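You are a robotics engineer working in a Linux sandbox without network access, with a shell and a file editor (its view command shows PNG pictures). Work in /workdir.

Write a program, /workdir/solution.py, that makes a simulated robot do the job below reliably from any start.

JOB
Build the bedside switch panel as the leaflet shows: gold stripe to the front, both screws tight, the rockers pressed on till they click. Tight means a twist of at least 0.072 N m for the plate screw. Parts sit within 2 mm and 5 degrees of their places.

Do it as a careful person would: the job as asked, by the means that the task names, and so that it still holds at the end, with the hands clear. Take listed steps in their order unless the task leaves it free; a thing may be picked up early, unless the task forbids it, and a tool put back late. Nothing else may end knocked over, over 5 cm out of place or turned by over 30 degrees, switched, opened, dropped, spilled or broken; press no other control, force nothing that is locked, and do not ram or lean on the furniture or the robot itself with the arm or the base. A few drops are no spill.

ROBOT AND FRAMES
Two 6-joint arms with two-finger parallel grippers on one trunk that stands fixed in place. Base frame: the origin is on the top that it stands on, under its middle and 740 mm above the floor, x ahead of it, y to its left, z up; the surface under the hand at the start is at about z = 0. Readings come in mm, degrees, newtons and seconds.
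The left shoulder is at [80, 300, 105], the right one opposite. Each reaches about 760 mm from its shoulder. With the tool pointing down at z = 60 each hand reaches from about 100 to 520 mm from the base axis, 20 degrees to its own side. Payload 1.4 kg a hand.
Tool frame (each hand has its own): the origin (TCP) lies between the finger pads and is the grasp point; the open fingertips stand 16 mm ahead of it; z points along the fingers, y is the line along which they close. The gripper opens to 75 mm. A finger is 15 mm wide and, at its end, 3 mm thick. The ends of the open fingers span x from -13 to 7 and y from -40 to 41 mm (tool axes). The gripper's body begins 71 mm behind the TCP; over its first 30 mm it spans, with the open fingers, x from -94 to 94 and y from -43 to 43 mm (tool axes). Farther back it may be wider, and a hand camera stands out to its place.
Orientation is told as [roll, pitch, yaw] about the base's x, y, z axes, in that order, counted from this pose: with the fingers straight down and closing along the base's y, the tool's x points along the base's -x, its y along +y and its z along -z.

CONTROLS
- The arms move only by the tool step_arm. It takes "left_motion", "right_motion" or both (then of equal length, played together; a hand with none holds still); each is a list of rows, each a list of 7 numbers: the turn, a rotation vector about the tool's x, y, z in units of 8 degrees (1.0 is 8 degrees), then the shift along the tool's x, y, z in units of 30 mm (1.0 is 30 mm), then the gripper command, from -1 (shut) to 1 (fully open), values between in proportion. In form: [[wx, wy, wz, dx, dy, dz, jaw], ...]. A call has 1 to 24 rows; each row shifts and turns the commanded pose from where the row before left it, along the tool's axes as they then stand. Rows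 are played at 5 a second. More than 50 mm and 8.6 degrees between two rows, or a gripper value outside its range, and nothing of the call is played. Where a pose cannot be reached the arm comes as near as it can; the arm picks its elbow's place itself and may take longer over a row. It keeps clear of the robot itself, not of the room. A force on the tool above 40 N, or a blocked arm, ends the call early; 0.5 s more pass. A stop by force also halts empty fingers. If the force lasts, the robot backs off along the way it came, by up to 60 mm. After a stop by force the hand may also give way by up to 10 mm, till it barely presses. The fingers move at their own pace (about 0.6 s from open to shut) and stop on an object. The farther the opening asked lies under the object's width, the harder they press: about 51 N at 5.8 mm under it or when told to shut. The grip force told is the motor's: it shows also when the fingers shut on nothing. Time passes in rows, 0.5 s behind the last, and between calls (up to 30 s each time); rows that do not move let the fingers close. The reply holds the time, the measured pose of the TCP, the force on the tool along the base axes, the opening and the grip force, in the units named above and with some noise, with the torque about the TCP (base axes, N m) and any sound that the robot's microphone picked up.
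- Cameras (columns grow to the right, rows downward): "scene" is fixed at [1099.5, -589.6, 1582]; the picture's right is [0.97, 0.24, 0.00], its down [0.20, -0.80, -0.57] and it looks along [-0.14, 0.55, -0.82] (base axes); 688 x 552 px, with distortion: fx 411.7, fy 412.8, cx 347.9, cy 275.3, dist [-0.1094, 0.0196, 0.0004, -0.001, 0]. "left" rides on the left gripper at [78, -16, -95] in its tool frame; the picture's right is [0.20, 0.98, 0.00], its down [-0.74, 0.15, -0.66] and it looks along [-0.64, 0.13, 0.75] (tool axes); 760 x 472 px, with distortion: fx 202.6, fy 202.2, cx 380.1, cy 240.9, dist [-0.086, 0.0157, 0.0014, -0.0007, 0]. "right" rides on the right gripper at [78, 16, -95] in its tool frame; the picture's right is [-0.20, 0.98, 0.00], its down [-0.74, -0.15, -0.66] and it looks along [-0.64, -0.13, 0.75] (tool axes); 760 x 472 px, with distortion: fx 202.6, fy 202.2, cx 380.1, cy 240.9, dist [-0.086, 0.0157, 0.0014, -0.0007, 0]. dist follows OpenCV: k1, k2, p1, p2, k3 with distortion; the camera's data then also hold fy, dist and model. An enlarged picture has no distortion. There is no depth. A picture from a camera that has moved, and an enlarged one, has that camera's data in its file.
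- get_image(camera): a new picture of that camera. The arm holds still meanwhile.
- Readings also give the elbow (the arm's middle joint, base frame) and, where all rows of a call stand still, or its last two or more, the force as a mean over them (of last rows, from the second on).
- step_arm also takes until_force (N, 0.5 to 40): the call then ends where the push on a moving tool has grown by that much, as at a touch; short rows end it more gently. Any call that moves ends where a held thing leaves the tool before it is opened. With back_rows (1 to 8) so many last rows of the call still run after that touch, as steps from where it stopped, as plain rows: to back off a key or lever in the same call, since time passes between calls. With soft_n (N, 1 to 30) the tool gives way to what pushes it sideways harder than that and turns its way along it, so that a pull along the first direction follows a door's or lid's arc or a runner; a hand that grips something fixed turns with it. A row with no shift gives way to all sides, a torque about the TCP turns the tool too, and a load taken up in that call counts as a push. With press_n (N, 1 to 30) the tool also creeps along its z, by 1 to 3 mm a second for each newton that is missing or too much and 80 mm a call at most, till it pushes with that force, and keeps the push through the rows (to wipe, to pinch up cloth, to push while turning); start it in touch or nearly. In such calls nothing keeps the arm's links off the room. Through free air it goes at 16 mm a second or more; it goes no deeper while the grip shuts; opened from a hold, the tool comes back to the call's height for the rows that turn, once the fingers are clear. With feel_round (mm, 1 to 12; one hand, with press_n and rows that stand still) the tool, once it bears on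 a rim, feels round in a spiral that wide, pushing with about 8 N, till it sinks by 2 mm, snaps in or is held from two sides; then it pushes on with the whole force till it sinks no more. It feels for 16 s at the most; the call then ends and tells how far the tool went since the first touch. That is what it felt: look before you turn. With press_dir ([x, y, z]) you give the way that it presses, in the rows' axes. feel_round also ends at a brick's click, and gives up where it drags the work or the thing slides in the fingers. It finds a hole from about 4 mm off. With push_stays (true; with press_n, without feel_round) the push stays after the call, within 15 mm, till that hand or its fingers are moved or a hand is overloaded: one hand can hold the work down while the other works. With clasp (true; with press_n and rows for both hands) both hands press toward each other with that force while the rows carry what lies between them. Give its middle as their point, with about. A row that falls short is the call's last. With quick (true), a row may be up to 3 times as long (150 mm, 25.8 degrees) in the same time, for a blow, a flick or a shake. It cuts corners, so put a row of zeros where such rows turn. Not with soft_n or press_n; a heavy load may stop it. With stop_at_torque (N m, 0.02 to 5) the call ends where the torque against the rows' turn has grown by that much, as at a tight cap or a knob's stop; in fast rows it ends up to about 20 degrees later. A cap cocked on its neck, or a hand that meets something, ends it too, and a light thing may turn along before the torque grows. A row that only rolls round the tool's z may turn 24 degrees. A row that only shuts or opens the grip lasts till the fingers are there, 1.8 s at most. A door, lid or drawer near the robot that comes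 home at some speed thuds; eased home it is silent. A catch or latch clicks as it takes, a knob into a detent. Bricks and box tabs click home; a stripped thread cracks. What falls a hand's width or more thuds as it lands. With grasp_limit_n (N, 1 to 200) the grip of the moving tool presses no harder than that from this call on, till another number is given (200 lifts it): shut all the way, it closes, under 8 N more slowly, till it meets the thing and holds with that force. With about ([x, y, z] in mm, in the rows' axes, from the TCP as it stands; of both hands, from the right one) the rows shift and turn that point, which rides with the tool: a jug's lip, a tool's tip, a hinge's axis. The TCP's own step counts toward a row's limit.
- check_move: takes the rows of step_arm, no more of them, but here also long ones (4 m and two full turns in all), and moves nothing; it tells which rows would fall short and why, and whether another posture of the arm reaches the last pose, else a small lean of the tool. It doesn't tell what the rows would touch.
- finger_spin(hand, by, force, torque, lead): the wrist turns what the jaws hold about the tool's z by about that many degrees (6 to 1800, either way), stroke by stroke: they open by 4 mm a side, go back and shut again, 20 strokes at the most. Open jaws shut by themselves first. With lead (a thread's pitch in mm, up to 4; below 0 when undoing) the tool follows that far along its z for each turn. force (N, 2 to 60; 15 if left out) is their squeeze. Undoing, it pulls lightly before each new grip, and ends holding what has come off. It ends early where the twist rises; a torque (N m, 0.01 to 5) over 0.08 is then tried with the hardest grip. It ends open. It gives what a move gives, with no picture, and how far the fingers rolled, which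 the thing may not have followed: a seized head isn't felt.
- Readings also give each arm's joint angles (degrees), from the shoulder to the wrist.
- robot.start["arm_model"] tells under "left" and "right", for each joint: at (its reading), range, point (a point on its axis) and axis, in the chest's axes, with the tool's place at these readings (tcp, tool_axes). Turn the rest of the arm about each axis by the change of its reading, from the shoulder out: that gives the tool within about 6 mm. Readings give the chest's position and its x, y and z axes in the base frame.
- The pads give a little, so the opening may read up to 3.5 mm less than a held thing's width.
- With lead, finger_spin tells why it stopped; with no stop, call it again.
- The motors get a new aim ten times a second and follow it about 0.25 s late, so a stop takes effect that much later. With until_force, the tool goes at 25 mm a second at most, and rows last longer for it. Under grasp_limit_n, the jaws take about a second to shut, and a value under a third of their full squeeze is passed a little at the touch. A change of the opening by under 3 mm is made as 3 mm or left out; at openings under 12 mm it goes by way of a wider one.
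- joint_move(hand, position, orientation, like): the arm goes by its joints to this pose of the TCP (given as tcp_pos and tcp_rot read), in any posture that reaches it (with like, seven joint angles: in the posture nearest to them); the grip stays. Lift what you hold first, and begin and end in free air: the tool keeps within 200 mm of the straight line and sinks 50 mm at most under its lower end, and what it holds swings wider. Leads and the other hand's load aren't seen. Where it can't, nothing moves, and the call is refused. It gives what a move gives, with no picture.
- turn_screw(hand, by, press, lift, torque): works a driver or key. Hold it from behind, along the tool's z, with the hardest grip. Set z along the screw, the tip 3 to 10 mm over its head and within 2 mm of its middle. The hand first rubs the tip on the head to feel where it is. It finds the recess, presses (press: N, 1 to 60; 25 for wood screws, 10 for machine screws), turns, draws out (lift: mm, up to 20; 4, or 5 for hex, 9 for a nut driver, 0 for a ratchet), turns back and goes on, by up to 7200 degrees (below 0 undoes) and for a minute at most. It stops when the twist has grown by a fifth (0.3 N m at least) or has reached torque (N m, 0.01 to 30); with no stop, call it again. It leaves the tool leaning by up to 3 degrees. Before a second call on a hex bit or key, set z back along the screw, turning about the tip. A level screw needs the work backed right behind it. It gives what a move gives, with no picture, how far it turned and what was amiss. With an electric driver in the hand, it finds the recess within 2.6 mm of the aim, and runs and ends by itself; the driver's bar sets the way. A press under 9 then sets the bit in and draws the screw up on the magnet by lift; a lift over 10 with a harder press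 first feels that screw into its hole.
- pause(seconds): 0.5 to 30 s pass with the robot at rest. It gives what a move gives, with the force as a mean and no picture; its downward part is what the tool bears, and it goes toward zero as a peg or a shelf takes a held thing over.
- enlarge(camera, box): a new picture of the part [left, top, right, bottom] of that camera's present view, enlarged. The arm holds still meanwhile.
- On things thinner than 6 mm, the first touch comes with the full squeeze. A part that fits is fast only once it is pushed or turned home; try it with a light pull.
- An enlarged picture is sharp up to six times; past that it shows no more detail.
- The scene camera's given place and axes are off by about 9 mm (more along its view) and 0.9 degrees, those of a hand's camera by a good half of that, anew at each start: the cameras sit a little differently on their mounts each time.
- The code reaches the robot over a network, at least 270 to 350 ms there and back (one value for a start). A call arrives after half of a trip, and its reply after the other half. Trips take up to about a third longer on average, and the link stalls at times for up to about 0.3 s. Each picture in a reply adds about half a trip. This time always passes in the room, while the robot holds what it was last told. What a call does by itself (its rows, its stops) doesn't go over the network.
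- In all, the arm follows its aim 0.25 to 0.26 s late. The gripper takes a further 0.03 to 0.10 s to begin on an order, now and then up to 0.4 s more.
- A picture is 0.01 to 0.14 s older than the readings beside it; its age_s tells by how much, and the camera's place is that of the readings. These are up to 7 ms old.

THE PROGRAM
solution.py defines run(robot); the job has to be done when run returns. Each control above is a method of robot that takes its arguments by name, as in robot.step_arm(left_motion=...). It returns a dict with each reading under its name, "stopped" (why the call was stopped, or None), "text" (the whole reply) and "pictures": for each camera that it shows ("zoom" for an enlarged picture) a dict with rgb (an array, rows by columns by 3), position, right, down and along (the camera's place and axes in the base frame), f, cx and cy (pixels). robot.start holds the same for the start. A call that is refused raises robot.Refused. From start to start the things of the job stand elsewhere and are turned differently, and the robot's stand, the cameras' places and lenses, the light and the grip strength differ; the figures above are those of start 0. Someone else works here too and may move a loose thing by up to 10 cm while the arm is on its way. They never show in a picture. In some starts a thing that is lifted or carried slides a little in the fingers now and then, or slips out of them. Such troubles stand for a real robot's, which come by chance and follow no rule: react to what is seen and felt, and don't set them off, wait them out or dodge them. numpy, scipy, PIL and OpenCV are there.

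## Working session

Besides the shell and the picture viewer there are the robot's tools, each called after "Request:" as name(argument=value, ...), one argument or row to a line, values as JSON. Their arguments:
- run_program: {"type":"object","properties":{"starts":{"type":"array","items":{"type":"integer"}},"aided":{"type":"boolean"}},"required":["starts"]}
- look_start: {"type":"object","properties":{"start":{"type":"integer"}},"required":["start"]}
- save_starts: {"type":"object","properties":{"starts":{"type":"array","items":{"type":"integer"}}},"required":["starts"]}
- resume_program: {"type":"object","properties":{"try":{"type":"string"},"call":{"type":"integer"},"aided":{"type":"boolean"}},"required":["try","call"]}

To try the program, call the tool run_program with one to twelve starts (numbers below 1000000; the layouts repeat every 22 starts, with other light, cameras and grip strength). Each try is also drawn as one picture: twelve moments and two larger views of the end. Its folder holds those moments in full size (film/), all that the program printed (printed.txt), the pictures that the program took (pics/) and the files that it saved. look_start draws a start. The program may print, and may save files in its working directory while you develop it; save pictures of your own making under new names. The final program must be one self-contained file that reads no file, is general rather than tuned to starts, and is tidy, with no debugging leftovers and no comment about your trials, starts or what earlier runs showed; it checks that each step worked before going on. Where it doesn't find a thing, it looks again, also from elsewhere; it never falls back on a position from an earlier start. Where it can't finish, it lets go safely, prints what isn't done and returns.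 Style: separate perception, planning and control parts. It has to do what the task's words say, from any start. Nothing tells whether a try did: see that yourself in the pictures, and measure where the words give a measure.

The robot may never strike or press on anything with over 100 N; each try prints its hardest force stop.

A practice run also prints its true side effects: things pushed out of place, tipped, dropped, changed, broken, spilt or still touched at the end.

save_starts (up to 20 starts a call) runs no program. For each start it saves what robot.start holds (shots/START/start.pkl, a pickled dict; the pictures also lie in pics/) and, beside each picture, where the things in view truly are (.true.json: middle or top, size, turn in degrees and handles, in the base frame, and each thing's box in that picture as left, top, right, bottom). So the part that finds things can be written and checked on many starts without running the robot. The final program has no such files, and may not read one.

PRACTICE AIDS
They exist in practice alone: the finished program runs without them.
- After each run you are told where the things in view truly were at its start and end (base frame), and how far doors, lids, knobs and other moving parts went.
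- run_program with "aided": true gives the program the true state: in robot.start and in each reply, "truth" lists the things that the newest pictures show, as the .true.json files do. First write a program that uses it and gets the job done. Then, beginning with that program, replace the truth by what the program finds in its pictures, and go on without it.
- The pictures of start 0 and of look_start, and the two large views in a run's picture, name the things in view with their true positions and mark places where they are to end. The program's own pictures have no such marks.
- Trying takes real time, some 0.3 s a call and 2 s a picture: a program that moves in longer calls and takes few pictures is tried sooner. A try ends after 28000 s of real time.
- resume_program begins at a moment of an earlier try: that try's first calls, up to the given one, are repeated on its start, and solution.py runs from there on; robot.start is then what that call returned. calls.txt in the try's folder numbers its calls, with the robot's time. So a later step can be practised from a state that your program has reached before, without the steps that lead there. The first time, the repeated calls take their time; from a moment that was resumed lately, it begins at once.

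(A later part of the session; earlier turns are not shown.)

```bash
cd /workdir; cat src/plan.py src/plan2.py src/plan3.py
```

```text
# ======================================================================================
# Planning: clearance, grasps and paths
# ======================================================================================


class Obstacles:
    """Blocks that the arm keeps clear of, and the table."""

    def __init__(self):
        self.backs, self.halves = np.zeros((0, 4, 4)), np.zeros((0, 3))

    def add(self, T, xs, ys, zs):
        span = np.array([xs, ys, zs], float)
        self.backs = np.concatenate([self.backs, [inv(T @ pose(span.mean(1)))]])
        self.halves = np.vstack([self.halves, np.ptp(span, axis=1) / 2])
        return self

    def joined(self, other, T):
        """These blocks and the other ones, which are given in a frame at pose T."""
        union = Obstacles()
        union.backs, union.halves = np.concatenate([self.backs, other.backs @ inv(T)]), np.vstack([self.halves, other.halves])
        return union

    def distance(self, points):
        gap = points[:, 2].copy()
        if len(self.halves):
            local = points @ self.backs[:, :3, :3].transpose(0, 2, 1) + self.backs[:, None, :3, 3]
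            out = np.abs(local) - self.halves[:, None]
            gaps = np.sqrt((np.maximum(out, 0) ** 2).sum(2)) + np.minimum(out.max(2), 0)
            gap = np.minimum(gap, gaps.min(0))
        return gap


class Body:
    """An arm as a set of spheres, each with the room it should keep round it."""

    def __init__(self, kinematics):
        self.kinematics = kinematics
        finger = []
        for (x0, y0, z0), (x1, y1, z1) in zip(FINGER, FINGER[1:]):
            for t in np.linspace(0, 1, int((z0 - z1) / 7) + 1, endpoint=False):
                x, y, z = x0 + t * (x1 - x0), y0 + t * (y1 - y0), z0 + t * (z1 - z0)
                finger += [(6, 0, z), (x, 0, z), *spread((6, y, z), (x, 3, z), 14)]
        self.finger = np.array(finger)
        rail = [(x, y, -84, 15) for x in np.linspace(-80, -8, 5) for y in np.linspace(-36, 36, 5)]
        motor = [(-44, 0, z, 36) for z in (-115, -140, -166)]
        camera = [(78, -16 * kinematics.sign, -97, 20), (50, -10 * kinematics.sign, -112, 14), (20, 0, -120, 14)]
        self.hand = np.array(rail + motor + camera, float)

    def gripper(self, width):
        """Points of the hand in the tool's frame, and the room that each needs."""
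        fingers = np.vstack([(self.finger + (0, width / 2, 0)) * (1, k, 1) for k in (-1, 1)])
        return np.vstack([self.hand[:, :3], fingers]), np.r_[self.hand[:, 3] + 4, np.minimum(0.05 * (15.7 - fingers[:, 2]), 3)]

    def spheres(self, q, width, load):
        pivots, _, tool = self.kinematics.frames(q)
        up = unit(np.cross(pivots[3] - pivots[2], np.cross(Z, pivots[3] - pivots[2])))
        links = np.vstack([np.linspace(pivots[1], pivots[2], 18), np.linspace(pivots[2] + 50 * up, pivots[3], 10),
                           np.linspace(pivots[3], pivots[4], 3)])
        points, radii = self.gripper(width)
        return np.vstack([links, apply(tool, np.vstack([points, load[:, :3]]))]), np.r_[np.full(len(links), 38.5), radii, load[:, 3]]

    def clearance(self, q, width, obstacles, load=np.zeros((0, 4)), seat=np.eye(4)):
        points, radii = self.spheres(q, width, load)
        return (obstacles.distance(apply(seat, points)) - radii).min()


def row_cost(kinematics, path):
    """Running length of a joint path, in millimetres of the tool, with a degree counted as five."""
    poses = [kinematics.forward(q) for q in path]
    steps = [twist(inv(a) @ b) for a, b in zip(poses, poses[1:])]
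    costs = [max(np.linalg.norm(v[:3]), 5 * np.linalg.norm(v[3:]), 2 * np.abs(b - a).max())
             for v, a, b in zip(steps, path, path[1:])]
    return np.r_[0, np.cumsum(costs)]


def between(a, b, step=2.0):
    """Joint angles along the straight way from a to b."""
    return np.linspace(a, b, int(np.abs((b - a) * (1, 1, 1, 0.6, 0.5, 0.3)).max() / step) + 2)


def find_way(start, goal, room):
    """Joint angles from start to goal, by way of other postures where needed; room(q) is the clearance at q."""
    spare = [min(room(start), 4.0) - 0.5, min(room(goal), 4.0) - 0.5]

    def free(a, b):
        way = between(a, b)
        for q in way[np.argsort(np.arange(len(way)) % 4, kind="stable")]:
            away = [np.abs(q - end).max() for end in (start, goal)]
            if room(q) < min(4.0, *(s + 0.3 * d for s, d in zip(spare, away))):
                return False
        return True

    if free(start, goal):
        return between(start, goal)
    dice, raised = np.random.default_rng(0), np.array([0, -1.0, 0, 0, 0, 0])
    detours = [[(start + goal) / 2 + raised * a + (0, 0, b, 0, 0, 0)] for a in (6, 12, 20, 30) for b in (0, a / 2, a)]
    detours += [[start + raised * a + (0, 0, b, 0, 0, 0), goal + raised * a + (0, 0, b, 0, 0, 0)]
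                for a in (5, 10, 18, 30, 45) for b in (0, a / 2, a)]
    for i in range(300):
        stops = [start + t * (goal - start) for t in sorted(dice.random(2))]
        detours.append([q + raised * 12 + dice.normal(size=6) * (6 + i / 15) for q in stops])
    for stops in detours:
        stops = [start] + [np.clip(q, Kinematics.LOW + (5, 5, 30, 5, 5, 5), Kinematics.HIGH - 5) for q in stops] + [goal]
        if all(room(q) > 4 for q in stops[1:-1]) and all(free(a, b) for a, b in zip(stops, stops[1:])):
            return np.vstack([between(a, b) for a, b in zip(stops, stops[1:])])
    return None


def pointing(kinematics, p, lean, swing, roll):
    """Rotation of a tool near p that leans away from its arm, swings toward the middle and rolls."""
    away = p - kinematics.base
    heading = np.degrees(np.arctan2(away[1], away[0]))
    return rot("z", heading) @ rot("y", -lean) @ rot("x", -kinematics.sign * swing) @ rot("z", roll) @ DOWN


def viewpoints(calibration, frame, q, points, distances):
    """Tool poses from which the hand's camera sees the points, the best first; q is the present posture."""
    kinematics, lens, middle = calibration.kinematics, calibration.lens, points.mean(0)
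    aim = rot("x", -33)
    found = []
    for distance, height, round_, roll in itertools.product(distances, (42, 56, 70, 84), range(0, 360, 30), range(0, 360, 30)):
        R = rot("z", round_) @ rot("y", 90 + height)
        camera = pose(middle - distance * R[:, 2], R @ rot("z", roll) @ aim)
        T = camera @ inv(lens)
        if T[2, 3] > 80 and T[2, 2] < -0.5 and kinematics.margin(T) > 6:
            frame.pose = camera
            seen = frame.open_view(points).mean()
            travel = np.abs((kinematics.inverse(T)[0] - q) * (1, 1, 1, 0.7, 0.7, 0.6)).max()
            found.append((seen + height / 250 - distance / 800 - travel / 400, T))
    return [T for _, T in sorted(found, key=lambda item: -item[0])]


class Pushes:
    """Fingertip pushes square to the box's walls, and what each does to the box, in the box's frame."""

    SPIN, DRAG = 120.0, 9.0
    LENGTHS = (6, 10, 15, 21, 28, 37, 48, 60, 75, 92, 112, 135)

    def __init__(self):
        x, y = BOX_SIZE[:2] / 2
        along = (-116, -85, -58, -35, -16, 0, 16, 35, 58, 85, 116)
        spots = [(s, k * y, 0, -k) for k in (-1, 1) for s in along]
        spots += [(k * x, s, -k, 0) for k in (-1, 1) for s in (-36, -18, 0, 18, 36)]
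        rows = np.array([(*spot, length) for spot in spots for length in self.LENGTHS], float)
        self.point, self.normal, self.length = rows[:, 0:2], rows[:, 2:4], rows[:, 4]
        self.lever = self.point[:, 0] * self.normal[:, 1] - self.point[:, 1] * self.normal[:, 0]
        self.result, self.halfway = self.motion(1.0), self.motion(0.5)

    def motion(self, fraction):
        """The box's x, y and yaw after this fraction of each push."""
        slide = fraction * self.length / (1 + (self.lever / self.SPIN) ** 2)
        turn = slide * self.lever / self.SPIN ** 2
        chord = self.normal * (slide * np.sinc(turn / (2 * np.pi)))[:, None]
        return np.c_[carried(np.c_[0 * chord, np.degrees(turn / 2)], chord), np.degrees(turn)]


def carried(states, local):
    """Points (or x, y, yaw) given in the frames of box states, in the base frame; the two broadcast."""
    c, s = np.cos(np.radians(states[..., 2])), np.sin(np.radians(states[..., 2]))
    columns = [states[..., 0] + c * local[..., 0] - s * local[..., 1], states[..., 1] + s * local[..., 0] + c * local[..., 1]]
    return np.stack(columns + [states[..., 2] + local[..., 2]] if local.shape[-1] == 3 else columns, -1)


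def state_of(T):
    return np.r_[T[:2, 3], yaw_of(T)]


def placed(state):
    return flat_pose(state[0], state[1], 0, state[2])


def friction(state, later):
    """Force and moment (N mm) about its middle that slide the box on toward a later state, for each newton of drag."""
    motion = np.r_[later[:2] - state[:2], Pushes.SPIN * np.radians(wrap(later[2] - state[2]))]
    fx, fy, moment = unit(motion)
    return np.array([fx, fy, 0, 0, 0, moment * Pushes.SPIN])


class Station:
    """A place for the box: along a fence of the yard, at about this yaw, with gaps (and their play) to two fences."""

    def __init__(self, yard, yaw, wanted):
        self.yard, self.fences = yard, list(wanted)
        self.gap, self.play = np.array(list(wanted.values()), float).T
        normals = yard.fences()[self.fences, :2]
        self.state = np.array([0, 0, yaw + wrap(np.degrees(np.arctan2(normals[0, 1], normals[0, 0])) + 90 - yaw, 180)])
        self.state[:2] = np.linalg.solve(normals, self.gap - yard.gaps(self.state)[self.fences])

    def miss(self, states):
        """How far box states lie from here; under one is near enough."""
        off = np.abs(self.yard.gaps(states)[..., self.fences] - self.gap) / self.play
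        return np.maximum(off.max(-1), np.abs(wrap(states[..., 2] - self.state[2])) / 5)


class Yard:
    """The free table between the leaflet and the trays, where the box is pushed about."""

    ORIGIN, CELL, CELLS = np.array([290.0, -260.0]), 15.0, (28, 35)
    TILTS = sorted(itertools.product((0, 12, 24, 36, 46), (0, 15, 30)), key=lambda tilt: np.hypot(*tilt))
    TIP_HEIGHT = 32.0

    def __init__(self, scene, arms):
        self.scene, self.arms, self.pushes = scene, arms, Pushes()
        leaflet = Scene()
        leaflet.leaflet = scene.leaflet
        around = leaflet.surroundings()
        self.tilts = np.full((2, *self.CELLS, 2), np.nan)
        for (k, arm), cell in itertools.product(enumerate(arms), np.ndindex(self.CELLS)):
            p = np.r_[self.ORIGIN + np.array(cell) * self.CELL, self.TIP_HEIGHT + 15]
            if p[1] * arm.kinematics.sign > -90:
                for (lean, swing), roll in itertools.product(self.TILTS, (0, 80 * arm.kinematics.sign)):
                    T = pose(p, pointing(arm.kinematics, p, lean, swing, roll))
                    if arm.reaches(T, around, 0, rise=25, spare=3):
                        self.tilts[(k, *cell)] = T[:2, 2]
                        break

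    def fences(self):
        """Lines (inward normal and offset) along the left tray, the right tray, the leaflet and the table's far edge."""
        left, right = self.scene.trays
        sides = [(-left[:3, 0], apply(left, (-TRAY_HALF[0], 0, 0))), (right[:3, 0], apply(right, (TRAY_HALF[0], 0, 0))),
                 (-self.scene.leaflet[:3, 1], self.scene.leaflet[:3, 3]), (-X, 690 * X)]
        return np.array([np.r_[n[:2], n @ p] for n, p in sides])

    def gaps(self, states):
        """Room between the box and each fence."""
        fences, yaw = self.fences(), np.radians(states[..., 2:])
        along = np.abs(np.cos(yaw) * fences[:, 0] + np.sin(yaw) * fences[:, 1])
        across = np.abs(np.cos(yaw) * fences[:, 1] - np.sin(yaw) * fences[:, 0])
        return states[..., :2] @ fences[:, :2].T - fences[:, 2] - along * BOX_SIZE[0] / 2 - across * BOX_SIZE[1] / 2

    def route(self, state, goal):
        """Box states from one to the other, about 12 mm apart, that keep off the fences."""
        way = np.r_[goal[:2] - state[:2], wrap(goal[2] - state[2])]
        t = np.linspace(0, 1, int(np.linalg.norm(way * (1, 1, 2.2)) / 12) + 3)[:, None]
        states, normals = state + t * way, self.fences()[:, :2]
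        wanted = np.minimum(16, np.minimum(self.gaps(state) + 60 * t, self.gaps(goal) + 60 * (1 - t)))
        for _ in range(30):
            states[1:-1] = (states[:-2] + 6 * states[1:-1] + states[2:]) / 8
            states[:, :2] += 0.7 * np.maximum(wanted - self.gaps(states), 0) @ normals
        return states

    def hold_for(self, route, opening):
        """The arm and the grip on a wall that take the box farthest along a route, and over how many of its states."""
        around, before, best = self.scene.surroundings(), self.scene.obstacles(), (-np.inf, None, None, 0)
        for arm, grip in itertools.product(self.arms, BOX.grips):
            if arm.reaches(placed(route[0]) @ grip.pose, before, opening, rise=30, spare=1):
                count = 1
                while count < len(route) and arm.reaches(placed(route[count]) @ grip.pose, around, opening, 30, spare=2):
                    count += 1
                merit = count + 3 * (count == len(route)) - grip.lean / 40 - abs(grip.centre[0]) / 100
                if count > 1 and merit > best[0]:
                    best = merit, arm, grip, count
        return best[1:]

    def workable(self, states):
        """For each state and push: whether an arm can make it, and where the box ends."""
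        pushes, states = self.pushes, states[:, None]
        result = carried(states, pushes.result)
        able = np.ones((2, *result.shape[:2]), bool)
        for state, back in ((states, 8), (result, 0)):
            cell = np.round((carried(state, pushes.point - back * pushes.normal) - self.ORIGIN) / self.CELL).astype(int)
            i, j = np.moveaxis(np.clip(cell, 0, np.array(self.CELLS) - 1), -1, 0)
            able &= dot(self.tilts[:, i, j], carried(state, pushes.normal) - state[..., :2]) > -0.03
        least = np.minimum(self.gaps(states) - 0.5, 2 + 0.06 * pushes.length[:, None])
        free = (self.gaps(result) > least).all(-1) & (self.gaps(carried(states, pushes.halfway)) > least).all(-1)
        return able.any(0) & free, result

    def plan(self, state, miss, barred=()):
        """The first push of the shortest series after which miss(states) is under one."""
        states, firsts, costs, seen = state[None], np.array([-1]), np.zeros(1), np.zeros(0, int)
        for depth in range(14):
            found = []
            for part in np.array_split(np.arange(len(states)), len(states) // 200 + 1):
                able, result = self.workable(states[part])
                if not depth:
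                    able[:, list(barred)] = False
                i, push = np.nonzero(able)
                cost = costs[part][i] + (self.pushes.length[push] / 150) ** 2
                found.append((result[i, push], np.where(depth, firsts[part][i], push), cost))
            states, firsts, costs = map(np.concatenate, zip(*found))
            if not len(states):
                break
            misses = miss(states)
            if misses.min() < 0.7:
                best = np.argmin(np.where(misses < 0.7, costs + misses, np.inf))
                return firsts[best], depth + 1
            cells = np.round(np.c_[states[:, :2] / 8, states[:, 2] % 360 / 4]).astype(int) @ (1, 200, 40000)
            order = np.argsort(costs, kind="stable")
            keep = order[np.unique(cells[order], return_index=True)[1]]
            keep = keep[~np.isin(cells[keep], seen)]
            keep = keep[np.argsort(misses[keep])[:1200]]
            states, firsts, costs, seen = states[keep], firsts[keep], costs[keep], np.r_[seen, cells[keep]]
        return None, 0

    def strokes(self, push):
        """Ways for an arm to make a push, the best first: the arm, its tool's poses and the wall's normals on the way."""
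        pushes, found = self.pushes, []
        states = carried(state_of(self.scene.box), np.array([pushes.motion(t)[push] for t in np.linspace(0, 1, 7)]))
        points = carried(states, pushes.point[push])
        normals = np.c_[carried(states, pushes.normal[push]) - states[:, :2], np.zeros(7)]
        for arm, (lean, swing), roll in itertools.product(self.arms, self.TILTS, range(-100, 101, 20)):
            R = pointing(arm.kinematics, np.r_[points[3], 0], lean, swing, roll)
            finger = SHUT_FINGERS @ R.T
            rise = self.TIP_HEIGHT - finger[:, 2].min()
            finger = finger[finger[:, 2] + rise < COVER_TOP]
            ahead = finger @ normals.T
            overhang = (ahead.max(0) - ahead[finger[:, 2] < finger[:, 2].min() + 8].max(0)).max()
            way = [pose(np.r_[p - finger[a > a.max() - 0.7].mean(0)[:2], rise], R) for p, a in zip(points, ahead.T)]
            if overhang < 0.8 and min(arm.kinematics.margin(T) for T in way[::6]) > 4:
                toward = min((normals @ R[:, 2]).min(), 0.25)
                found.append((np.hypot(lean, swing) - 100 * toward + abs(roll) / 10, arm, way, normals))
        return [item[1:] for item in sorted(found, key=lambda item: item[0])]


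SHUT_FINGERS = np.array([p for (x0, y0, z0), (x1, y1, z1) in zip(FINGER, FINGER[1:]) for k in (-1, 1)
                         for a, b in (((6, k * (y0 - 1.5), z0), (6, k * (y1 - 1.5), z1)), ((x0, k, z0), (x1, k, z1)))
                         for p in spread(a, b, 1.0)])


class Placing:
    """A grip that takes a thing to its seat, stopping `short` above it where the fingers have no room."""

    def __init__(self, grip, seat, short):
        self.grip, self.seat, self.short = grip, seat, short
        self.cost = grip.cost + 2.0 * short


class Handling:
    """Chooses how an arm is to take a thing up and bring it to a seat."""

    def __init__(self, scene, arm, thing):
        self.scene, self.arm, self.thing = scene, arm, thing
        self.obstacles, self.inside = scene.obstacles(thing), scene.assembly(thing)

    def opening(self, grip, T):
        """An opening with which the fingers can go down round the thing lying at T, or None."""
        for play in (12, 7):
            width = min(max(grip.width + play, 12), 75)
            if self.arm.reaches(T @ grip.pose, self.obstacles, width, rise=22, spare=0.2, load=NO_LOAD):
                return width
        return None

    def short(self, tool, width):
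        """How far above this pose in the box's frame the fingers have to stop."""
        points, radii = self.arm.body.gripper(width + 4)
        points = apply(tool, points)
        return next((h for h in np.arange(0, 20, 0.5) if (self.inside.distance(points + h * Z) - radii).min() > 0.3), 20.0)

    def placings(self, seat, box):
        kind, around, found = self.thing.kind, self.scene.surroundings(self.thing), []
        for turn, grip in itertools.product(kind.turns, kind.grips):
            turned = seat @ pose(R=rot("z", turn))
            if self.arm.reaches(box @ turned @ grip.pose, around, grip.width + 4, rise=kind.entry + 10, load=NO_LOAD):
                found.append(Placing(grip, turned, self.short(turned @ grip.pose, grip.width)))
        return sorted((placing for placing in found if placing.short <= kind.drop), key=lambda placing: placing.cost)

    def choose(self, seat, box):
        """The cost, the placing and, where the grip has to be changed, the first grip and where to set the thing down."""
        placings, T = self.placings(seat, box), self.thing.pose
        first = sorted((grip for grip in self.thing.kind.grips if self.opening(grip, T)), key=lambda grip: grip.cost)
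        best = min(((p.cost, p, None, None) for p in placings if p.grip in first), default=(np.inf, None, None, None), key=lambda c: c[0])
        if self.thing.kind in (GRID, COVER):
            return best
        sign = self.arm.kinematics.sign
        spots = [flat_pose(x, sign * y, 0, yaw) for x, y in STAGING for yaw in range(0, 360, 15)]
        spots = [S for S in spots if self.obstacles.distance(apply(S, self.thing.kind.corners * (1.3, 1.3, 0) + 8 * Z)).min() > 7.9]
        for placing in placings:
            if placing.cost + 25 < best[0]:
                for S, grip in itertools.product([S for S in spots if self.opening(placing.grip, S)], first[:6]):
                    if self.arm.kinematics.margin(S @ placing.grip.pose) > 12 and self.arm.kinematics.margin(S @ grip.pose) > 12 and self.opening(grip, S):
                        return placing.cost + 25, placing, grip, S
        return best


class Spinning:
    """The grip with which an arm turns a screw at this seat, and the yaws between which its strokes go."""

    OPEN, LONGEST = 18.0, 170

    def __init__(self, arm, seat, obstacles):
        self.grip, self.first, self.sweep, best = None, 0, 0, 30
        yaws = np.arange(-250, 181, 10)
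        for grip in SCREW.grips:
            poses = [flat_pose(*seat[:3, 3], yaw) @ grip.pose for yaw in yaws]
            able = [arm.reaches(shifted(T, Z), obstacles, self.OPEN, spare=0.5, load=NO_LOAD) and
                    arm.reaches(shifted(T, 5 * Z), obstacles, self.OPEN, spare=2.5, load=NO_LOAD) for T in poses]
            for i in np.flatnonzero(able):
                sweep = min(10 * (able[i::-1] + [False]).index(False) - 10, self.LONGEST)
                merit = min(sweep, 130) + sweep / 10 - 2.5 * grip.lean + arm.kinematics.margin(poses[i]) / 50
                if merit > best - 50 * (self.grip is None) and sweep >= 40 and arm.reaches(poses[i], obstacles, 0, rise=34, spare=-1, load=NO_LOAD):
                    self.grip, self.first, self.sweep, best = grip, yaws[i], sweep, merit

    def tool(self, screw, turned=0.0):
        """The tool's pose on a screw whose tip is at this point, so many degrees into a stroke."""
        return flat_pose(*screw, self.first - turned) @ self.grip.pose


STAGING = ((285, 330), (285, 390), (230, 350), (290, 280))
NO_LOAD = np.zeros((0, 4))
```

```bash
cd /workdir; cat src/arm.py src/bench.py
```

```text
# ======================================================================================
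# Control: one arm with its camera
# ======================================================================================


class Trouble(Exception):
    """A step did not go as it should."""


class Shot:
    """Pictures taken from one posture of an arm."""

    def __init__(self, q, lag, pictures):
        self.q, self.lag, self.pictures, self.camera = q, lag, pictures, None


class Arm:
    """Moves in true poses: it allows for the calibration and leads each joint through its friction."""

    FRICTION = np.array([0.42, 1.5, 0.9, 0.9, 0.9, 0.9])
    STIFFNESS = np.radians([80.0, 80.0, 80.0, 10.0, 10.0, 10.0])
    LEAST_STEP = np.array([0.08, 0.08, 0.15, 0.05, 0.07, 0.12])

    def __init__(self, robot, side):
        self.robot, self.side = robot, side
        self.kinematics = Kinematics(side)
        self.body = Body(self.kinematics)
        self.note(robot.start)
        self.frame = Picture(robot.start["pictures"][side])
        self.calibration = Calibration(self.kinematics, inv(self.kinematics.forward(self.q)) @ self.frame.told)
        self.survey = Survey(self.calibration)
        self.command, self.in_step, self.opening = self.q, False, self.width
        self.leads = np.array([-self.FRICTION, self.FRICTION])
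        self.load, self.strain = np.zeros((0, 4)), np.zeros(6)

    def note(self, reply):
        def reading(name):
            return reply[f"{self.side}_{name}"]
        self.q = self.kinematics.inverse(reading_pose(reading("tcp_pos"), reading("tcp_rot")))[0]
        self.width, self.force = reading("width"), np.array(reading("wrist_force"))
        self.stopped, self.text = reply.get("stopped"), reply.get("text", "")

    @property
    def lag(self):
        return self.command - self.q

    @property
    def tool(self):
        return self.calibration.tool(self.q, self.lag)

    def room(self, q, obstacles, width, load=None):
        """The arm's clearance at these joint readings."""
        true = q + self.calibration.error(q, np.zeros(6))
        return self.body.clearance(true, width, obstacles, self.load if load is None else load, self.calibration.seat)

    def reaches(self, T, obstacles, width, rise=0.0, spare=0.0, load=None):
        """Whether the tool can stand at T, and `rise` above it, with some room to spare."""
        back, offsets = inv(self.calibration.seat), self.calibration.values[0]
        postures = []
        for dz in {0.0, rise}:
            q, left = self.kinematics.inverse(back @ shifted(T, (0, 0, dz)))
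            low, high = Kinematics.LOW + np.maximum(offsets, 0), Kinematics.HIGH + np.minimum(offsets, 0)
            if min((q - low).min(), (high - q).min(), (left - 8.0) * 0.7) < 2.0 + spare:
                return False
            postures.append(q)
        load = self.load if load is None else load
        return all(self.body.clearance(q, width, obstacles, load, self.calibration.seat) > spare for q in postures)

    # ---- pictures

    def aim(self, shot):
        """Place a shot's pictures by the present calibration."""
        tool = self.calibration.tool(shot.q, shot.lag)
        shot.camera = tool @ self.calibration.lens
        for picture in shot.pictures:
            picture.pose, picture.hidden_by = shot.camera, [(hand_shape(max(self.width, 0)), tool)]
        return shot

    def look(self, *regions):
        """One picture for each region: an enlargement round its points, or the whole view for None."""
        pictures = []
        self.frame.pose = self.tool @ self.calibration.lens
        for points in regions:
            if points is None:
                data = self.robot.get_image(camera=self.side)["pictures"][self.side]
            else:
                uv = self.frame.project(points)
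                low = np.clip(uv.min(0) - 3, 0, self.frame.size - 40)
                high = np.clip(uv.max(0) + 3, low + 40, self.frame.size)
                data = self.robot.enlarge(camera=self.side, box=[int(v) for v in (*low, *high)])["pictures"]["zoom"]
            pictures.append(Picture(data))
        self.q = self.kinematics.inverse(pictures[-1].told @ inv(self.calibration.mount))[0]
        return self.aim(Shot(self.q, self.lag, pictures))

    # ---- commands

    def resume(self):
        """Make the commanded pose known again; the hand must be in free air."""
        if not self.in_step:
            T = self.kinematics.forward(self.q)
            self.command = self.q
            self.note(self.robot.joint_move(hand=self.side, position=T[:3, 3].tolist(),
                                            orientation=reading_angles(T).tolist()))
            self.in_step = True

    def send(self, commands, **options):
        """Play commanded joint angles, one row each or as many as their step needs. False if it was stopped."""
        rows, last = [], self.command
        for q in commands:
            a, b = self.kinematics.forward(last), self.kinematics.forward(q)
            v = twist(inv(a) @ b)
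            count = int(max(np.linalg.norm(v[:3]) / 46, np.linalg.norm(v[3:]) / 8.2)) + 1
            for i in range(count):
                v = twist(inv(blend(a, b, i / count)) @ blend(a, b, (i + 1) / count))
                rows.append([*(v[3:] / 8).tolist(), *(v[:3] / 30).tolist(), float(np.clip(self.opening / 37.5 - 1, -1, 1))])
            last = q
        for part in np.array_split(np.array(rows), -(-len(rows) // 24)):
            self.note(self.robot.step_arm(**{f"{self.side}_motion": part.tolist()}, **options))
            if self.stopped:
                self.command, self.strain, self.in_step = self.q, np.zeros(6), False
                return False
        self.command = last
        return True

    def drive(self, path, speed, strains=None, **options):
        """Follow joint angles at about `speed` mm a row, slowing toward the end; `strains` lead them against a load."""
        loaded = strains is not None
        strains = np.broadcast_to(strains if loaded else 0.0, np.shape(path))
        path, strains = np.vstack([self.q, path]), np.vstack([strains[:1], strains])
        length = row_cost(self.kinematics, path)
        marks, step = [length[-1]], min(speed, 2.0)
        while marks[-1] > step:
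            marks.append(marks[-1] - step)
            step = min(speed, 2.2 * step, max(marks[-1] / 1.6, 6.0))
        lead = np.clip(self.lag - self.strain, *self.leads)
        at, commands, run, before = self.q.copy(), [], np.zeros(6), self.strain
        for i, mark in enumerate(marks[::-1]):
            q = np.array([np.interp(mark, length, column) for column in path.T])
            step = (q - at) * (np.abs(q - at) > self.LEAST_STEP)
            lead = np.where(step == 0, lead, self.leads[(step > 0) * 1, range(6)])
            run = np.where(step * run < 0, step, run + step)
            at = np.where(np.abs(run) > self.LEAST_STEP, q, at)
            self.strain = np.array([np.interp(mark, length, column) for column in strains.T])
            fading = max(0.0, 1 - (i + 1) / min(3, len(marks)))
            commands.append(np.clip(at + lead + self.strain + fading * (before - self.strain), Kinematics.LOW - 1, Kinematics.HIGH + 1))
        done = self.send(commands + commands[-1:], **options)
        for j in np.flatnonzero((done and not loaded) & (np.abs(run) > 1.5) & (np.abs(self.lag - lead) < 0.6)):
            self.leads[int(run[j] > 0), j] += 0.25 * (self.lag[j] - lead[j])
        return done

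    def travel(self, T, obstacles, speed=36.0):
        """Go to a pose through free air."""
        self.resume()
        way = find_way(self.q, self.calibration.joints(T), lambda q: self.room(q, obstacles, max(self.width, self.opening)))
        if way is None:
            raise Trouble(f"the {self.side} arm has no free way")
        if not self.drive(way, speed):
            raise Trouble(f"the {self.side} arm {self.stopped}")

    def glide(self, T, speed=8.0, push=None, **options):
        """Go straight to a pose; `push` is a force to give on the way and the point of the tool that gives it."""
        here = self.calibration.tool(self.q)
        count = int(np.linalg.norm(T[:3, 3] - here[:3, 3]) / 8) + 2
        way = np.array([self.calibration.joints(blend(here, T, t)) for t in np.linspace(0, 1, count)])
        return self.drive(way[1:], speed, push and [self.bias(*push, q) for q in way[1:]], **options)

    def land(self, T, start, point, within):
        """Go from `start` to a pose in free air, and over again till a point of the tool is this close (sideways, in height)."""
        aim = T
        for attempt in range(4):
            self.glide(start, 12)
            self.glide(aim, 6)
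            miss = self.miss(T, point)[:3]
            self.robot.note('land', miss=miss)
            if np.hypot(*miss[:2]) < within[0] + 0.3 * attempt and abs(miss[2]) < within[1] + 0.3 * attempt:
                break
            aim = shifted(aim, 0.7 * miss)

    def miss(self, T, point):
        """Shift of a point of the tool, and turn, that are still to go."""
        here = self.tool
        return np.r_[apply(T, point) - apply(here, point), rotvec(T[:3, :3] @ here[:3, :3].T)]

    def jacobian(self, point, q=None):
        q = self.q if q is None else q
        pivots, axes, tool = self.kinematics.frames(q + self.calibration.error(q, self.lag))
        return turning(pivots, axes, apply(tool, point))

    def bias(self, load, point, q=None):
        """How far the command must lead the joints for a point of the tool to give this force (and moment, N mm)."""
        J = self.jacobian(point, q)
        return (J[:3] * 180 / np.pi).T @ load[:3] / 1000 / self.STIFFNESS + J[3:len(load)].T @ load[3:] / 1000 / self.STIFFNESS

    def give(self, direction):
        """Millimetres that the fingertips give way along a direction for each newton."""
        return direction @ self.jacobian(TIP)[:3] @ self.bias(direction, TIP)

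    def bear(self, forces, point):
        """Give these forces, one a row, with a point of the tool that is in touch or nearly."""
        strains = [self.bias(np.array(force, float), point) for force in forces]
        leads = [np.where(s > 0, self.leads[1], -self.leads[0]) * np.tanh(s / 0.7) for s in strains]
        self.strain = strains[-1]
        return self.send([self.q + s + lead for s, lead in zip(strains, leads)])

    def fingers(self, opening, **options):
        self.opening = opening
        return self.send([self.command] * 2, **options)


# ======================================================================================
# Control: looking at things and pushing the box
# ======================================================================================


class Bench:
    """Both arms and the table."""

    REST = np.array([-4.0, 8.0, 78.0, 72.0, 90.0, 0.0])

    def __init__(self, robot):
        self.robot, self.scene, self.yard = robot, Scene(), None
        self.arms = self.left, self.right = Arm(robot, "left"), Arm(robot, "right")
        self.active, self.box_moves, self.friction = None, 0, Pushes.DRAG

    def use(self, arm):
        """Clear the table for this arm."""
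        if self.active not in (None, arm):
            self.park(self.active)
        self.active = arm
        return arm

    def park(self, arm):
        arm.travel(arm.calibration.tool(self.REST), self.scene.obstacles())

    def face(self, arm, points, distances, skip=0):
        """Take the hand to where its camera sees these points well."""
        obstacles = self.scene.obstacles()
        for T in viewpoints(arm.calibration, arm.frame, arm.q, points, distances):
            if arm.reaches(T, obstacles, max(arm.width, arm.opening), spare=6):
                skip -= 1
                if skip < 0:
                    return arm.travel(T, obstacles)
        raise Trouble("there is no place to look from")

    def see_box(self, arm, shift, turn, guesses=()):
        """Find the box again, up to `shift` mm and `turn` degrees from where it is thought to be or from other guesses."""
        scene, shape = self.scene, self.scene.assembly_shape()
        rim = apply(scene.box, [(x, y, 40) for x in np.linspace(-140, 140, 7) for y in both(56)])
        for attempt in range(3):
            self.face(arm, rim, (190, 240, 300), skip=8 * attempt)
            shot = arm.look(None)
            offsets = lattice(x=(shift, 3), y=(shift, 3), z=(3, 3), yaw=(turn, 1.5))
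            for guess in (scene.box, *guesses):
                fit = locate(shape, guess, shot.pictures, offsets, 2.5, [shift, shift, 3, 0.7, 0.7, turn])
                self.robot.note('box', guess=scene.box, fit=fit.pose, support=fit.support, amount=fit.amount)
                if fit.support > 0.55 and fit.amount > 40:
                    key = ("box", self.box_moves)
                    arm.survey.add(key, 0.0, shot, fit)
                    arm.survey.adjust()
                    scene.box = flat_pose(*arm.survey.places[key][:2, 3], 0, yaw_of(arm.survey.places[key]))
                    return
            shift, turn = 1.5 * shift, 1.5 * turn
        raise Trouble("the box is not where it was")

    def push(self, push):
        """Make one push and see what came of it; False if no arm can make it."""
        scene, pushes = self.scene, self.yard.pushes
        length, first = pushes.length[push], scene.box
        last = placed(carried(state_of(first), pushes.result[push]))
        before, around, assembly = scene.obstacles(), scene.surroundings(), scene.assembly()
        for arm, way, normals in self.yard.strokes(push):
            start = shifted(way[0], -8 * normals[0])
            later = around.joined(assembly, shifted(last, 5 * normals[-1]))
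            if arm.reaches(start, before, 0, rise=30, spare=1) and arm.reaches(way[-1], later, 0, rise=30):
                break
        else:
            return False
        self.use(arm).opening = 0
        arm.travel(shifted(start, 30 * Z), before)
        arm.glide(start, 14)
        self.box_moves += 1
        share = 1 / np.hypot(1, pushes.lever[push] / pushes.SPIN)
        force, done = 0.8 * self.friction * share, 0
        log = []
        for stop in ((3, 6) if length > 50 else (6,)) + (6, 6):
            path = [arm.calibration.joints(T) for T in way[min(done, stop):stop + 1]]
            if not arm.drive(path, 10, [arm.bias(force * normals[stop], TIP, q) for q in path]):
                break
            short, done = arm.miss(way[stop], TIP)[:3] @ normals[stop], stop + 1
            log.append((stop / 6, arm.tool, arm.lag, arm.force, force, short))
            force = np.clip(force + 0.9 * short / arm.give(normals[stop]), 0, 20)
            if stop == 6 and short < 2.5:
                self.friction += 0.4 * (force / share - self.friction)
                break
        reached = arm.tool
        away = shifted(pose(reached[:3, 3], way[-1][:3, :3]), -8 * normals[-1])
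        arm.glide(away, 12)
        arm.glide(shifted(away, 30 * Z), 20)
        self.robot.note('push', before=first, after=last, touch=way[0], end=way[-1], reached=reached, push=push, side=arm.side, log=log,
                        point=pushes.point[push], normal=pushes.normal[push], way=pushes.normal[push], length=length)
        scene.box = last
        self.see_box(arm, 10 + 0.12 * length, 4 + 0.05 * length, [blend(first, last, t) for t in (0.66, 0.33, 0)])
        return True

    def drag(self, station):
        """Pinch a wall of the open box and draw it toward a station, as far as one grip allows."""
        scene, opening = self.scene, WALL + 12
        route = self.yard.route(state_of(scene.box), station.state)
        arm, grip, count = self.yard.hold_for(route, opening)
        if arm is None:
            return False
        self.use(arm).opening = opening
        arm.travel(shifted(scene.box @ grip.pose, 35 * Z), scene.obstacles())
        arm.glide(scene.box @ grip.pose, 12)
        arm.fingers(0, grasp_limit_n=200)
        self.box_moves += 1
        held = inv(arm.tool) @ scene.box
        log = [];first=scene.box
        stops = [*range(5, count - 3, 8), count - 1]
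        for begin, end in zip([0] + stops + stops[-1:] * 2, stops + stops[-1:] * 2):
            state = state_of(arm.tool @ held)
            if begin == end and np.linalg.norm(wrap(route[end] - state) * (1, 1, 2)) < 5:
                break
            states = np.vstack([state, route[min(begin + 1, end):end + 1]])
            path = [arm.calibration.joints(placed(s) @ inv(held)) for s in states[1:]]
            loads = [friction(a, b) for a, b in zip(states, states[1:])]
            strains = [arm.bias(self.friction * load, held[:3, 3], q) for load, q in zip(loads, path)]
            if not arm.drive(path, 10, strains):
                break
            short = wrap(route[end] - state_of(arm.tool @ held))
            gives = arm.jacobian(held[:3, 3]) @ arm.bias(loads[-1], held[:3, 3])
            work = loads[-1][[0, 1, 5]] * (1, 1, np.pi / 180)
            self.friction = np.clip(self.friction + 0.6 * (work @ short) / (work @ gives[[0, 1, 5]]), 3, 20)
            log.append((begin, end, short, self.friction, arm.width, arm.lag, arm.force, arm.tool @ held))
        scene.box = placed(state_of(arm.tool @ held))
        arm.glide(arm.tool)
        arm.fingers(opening)
        arm.glide(shifted(arm.tool, 35 * Z), 15)
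        self.robot.note('drag', before=first, after=scene.box, goal=route[count - 1], side=arm.side, log=log, grip=(grip.turn, grip.lean, grip.centre), count=(count, len(route)))
        self.see_box(arm, 18, 9)
        return True

    def move_box(self, station):
        barred, pushes = [], self.yard.pushes
        for _ in range(40):
            state = state_of(self.scene.box)
            if station.miss(state) < 1:
                return
            if self.scene.holds(COVER) or not self.drag(station):
                push, _ = self.yard.plan(state, station.miss, barred)
                if push is None:
                    break
                alike = (pushes.point == pushes.point[push]).all(1) & (pushes.length >= pushes.length[push])
                barred = [] if self.push(push) else barred + list(np.flatnonzero(alike))
        raise Trouble("the box can't be brought to where it is needed")
```

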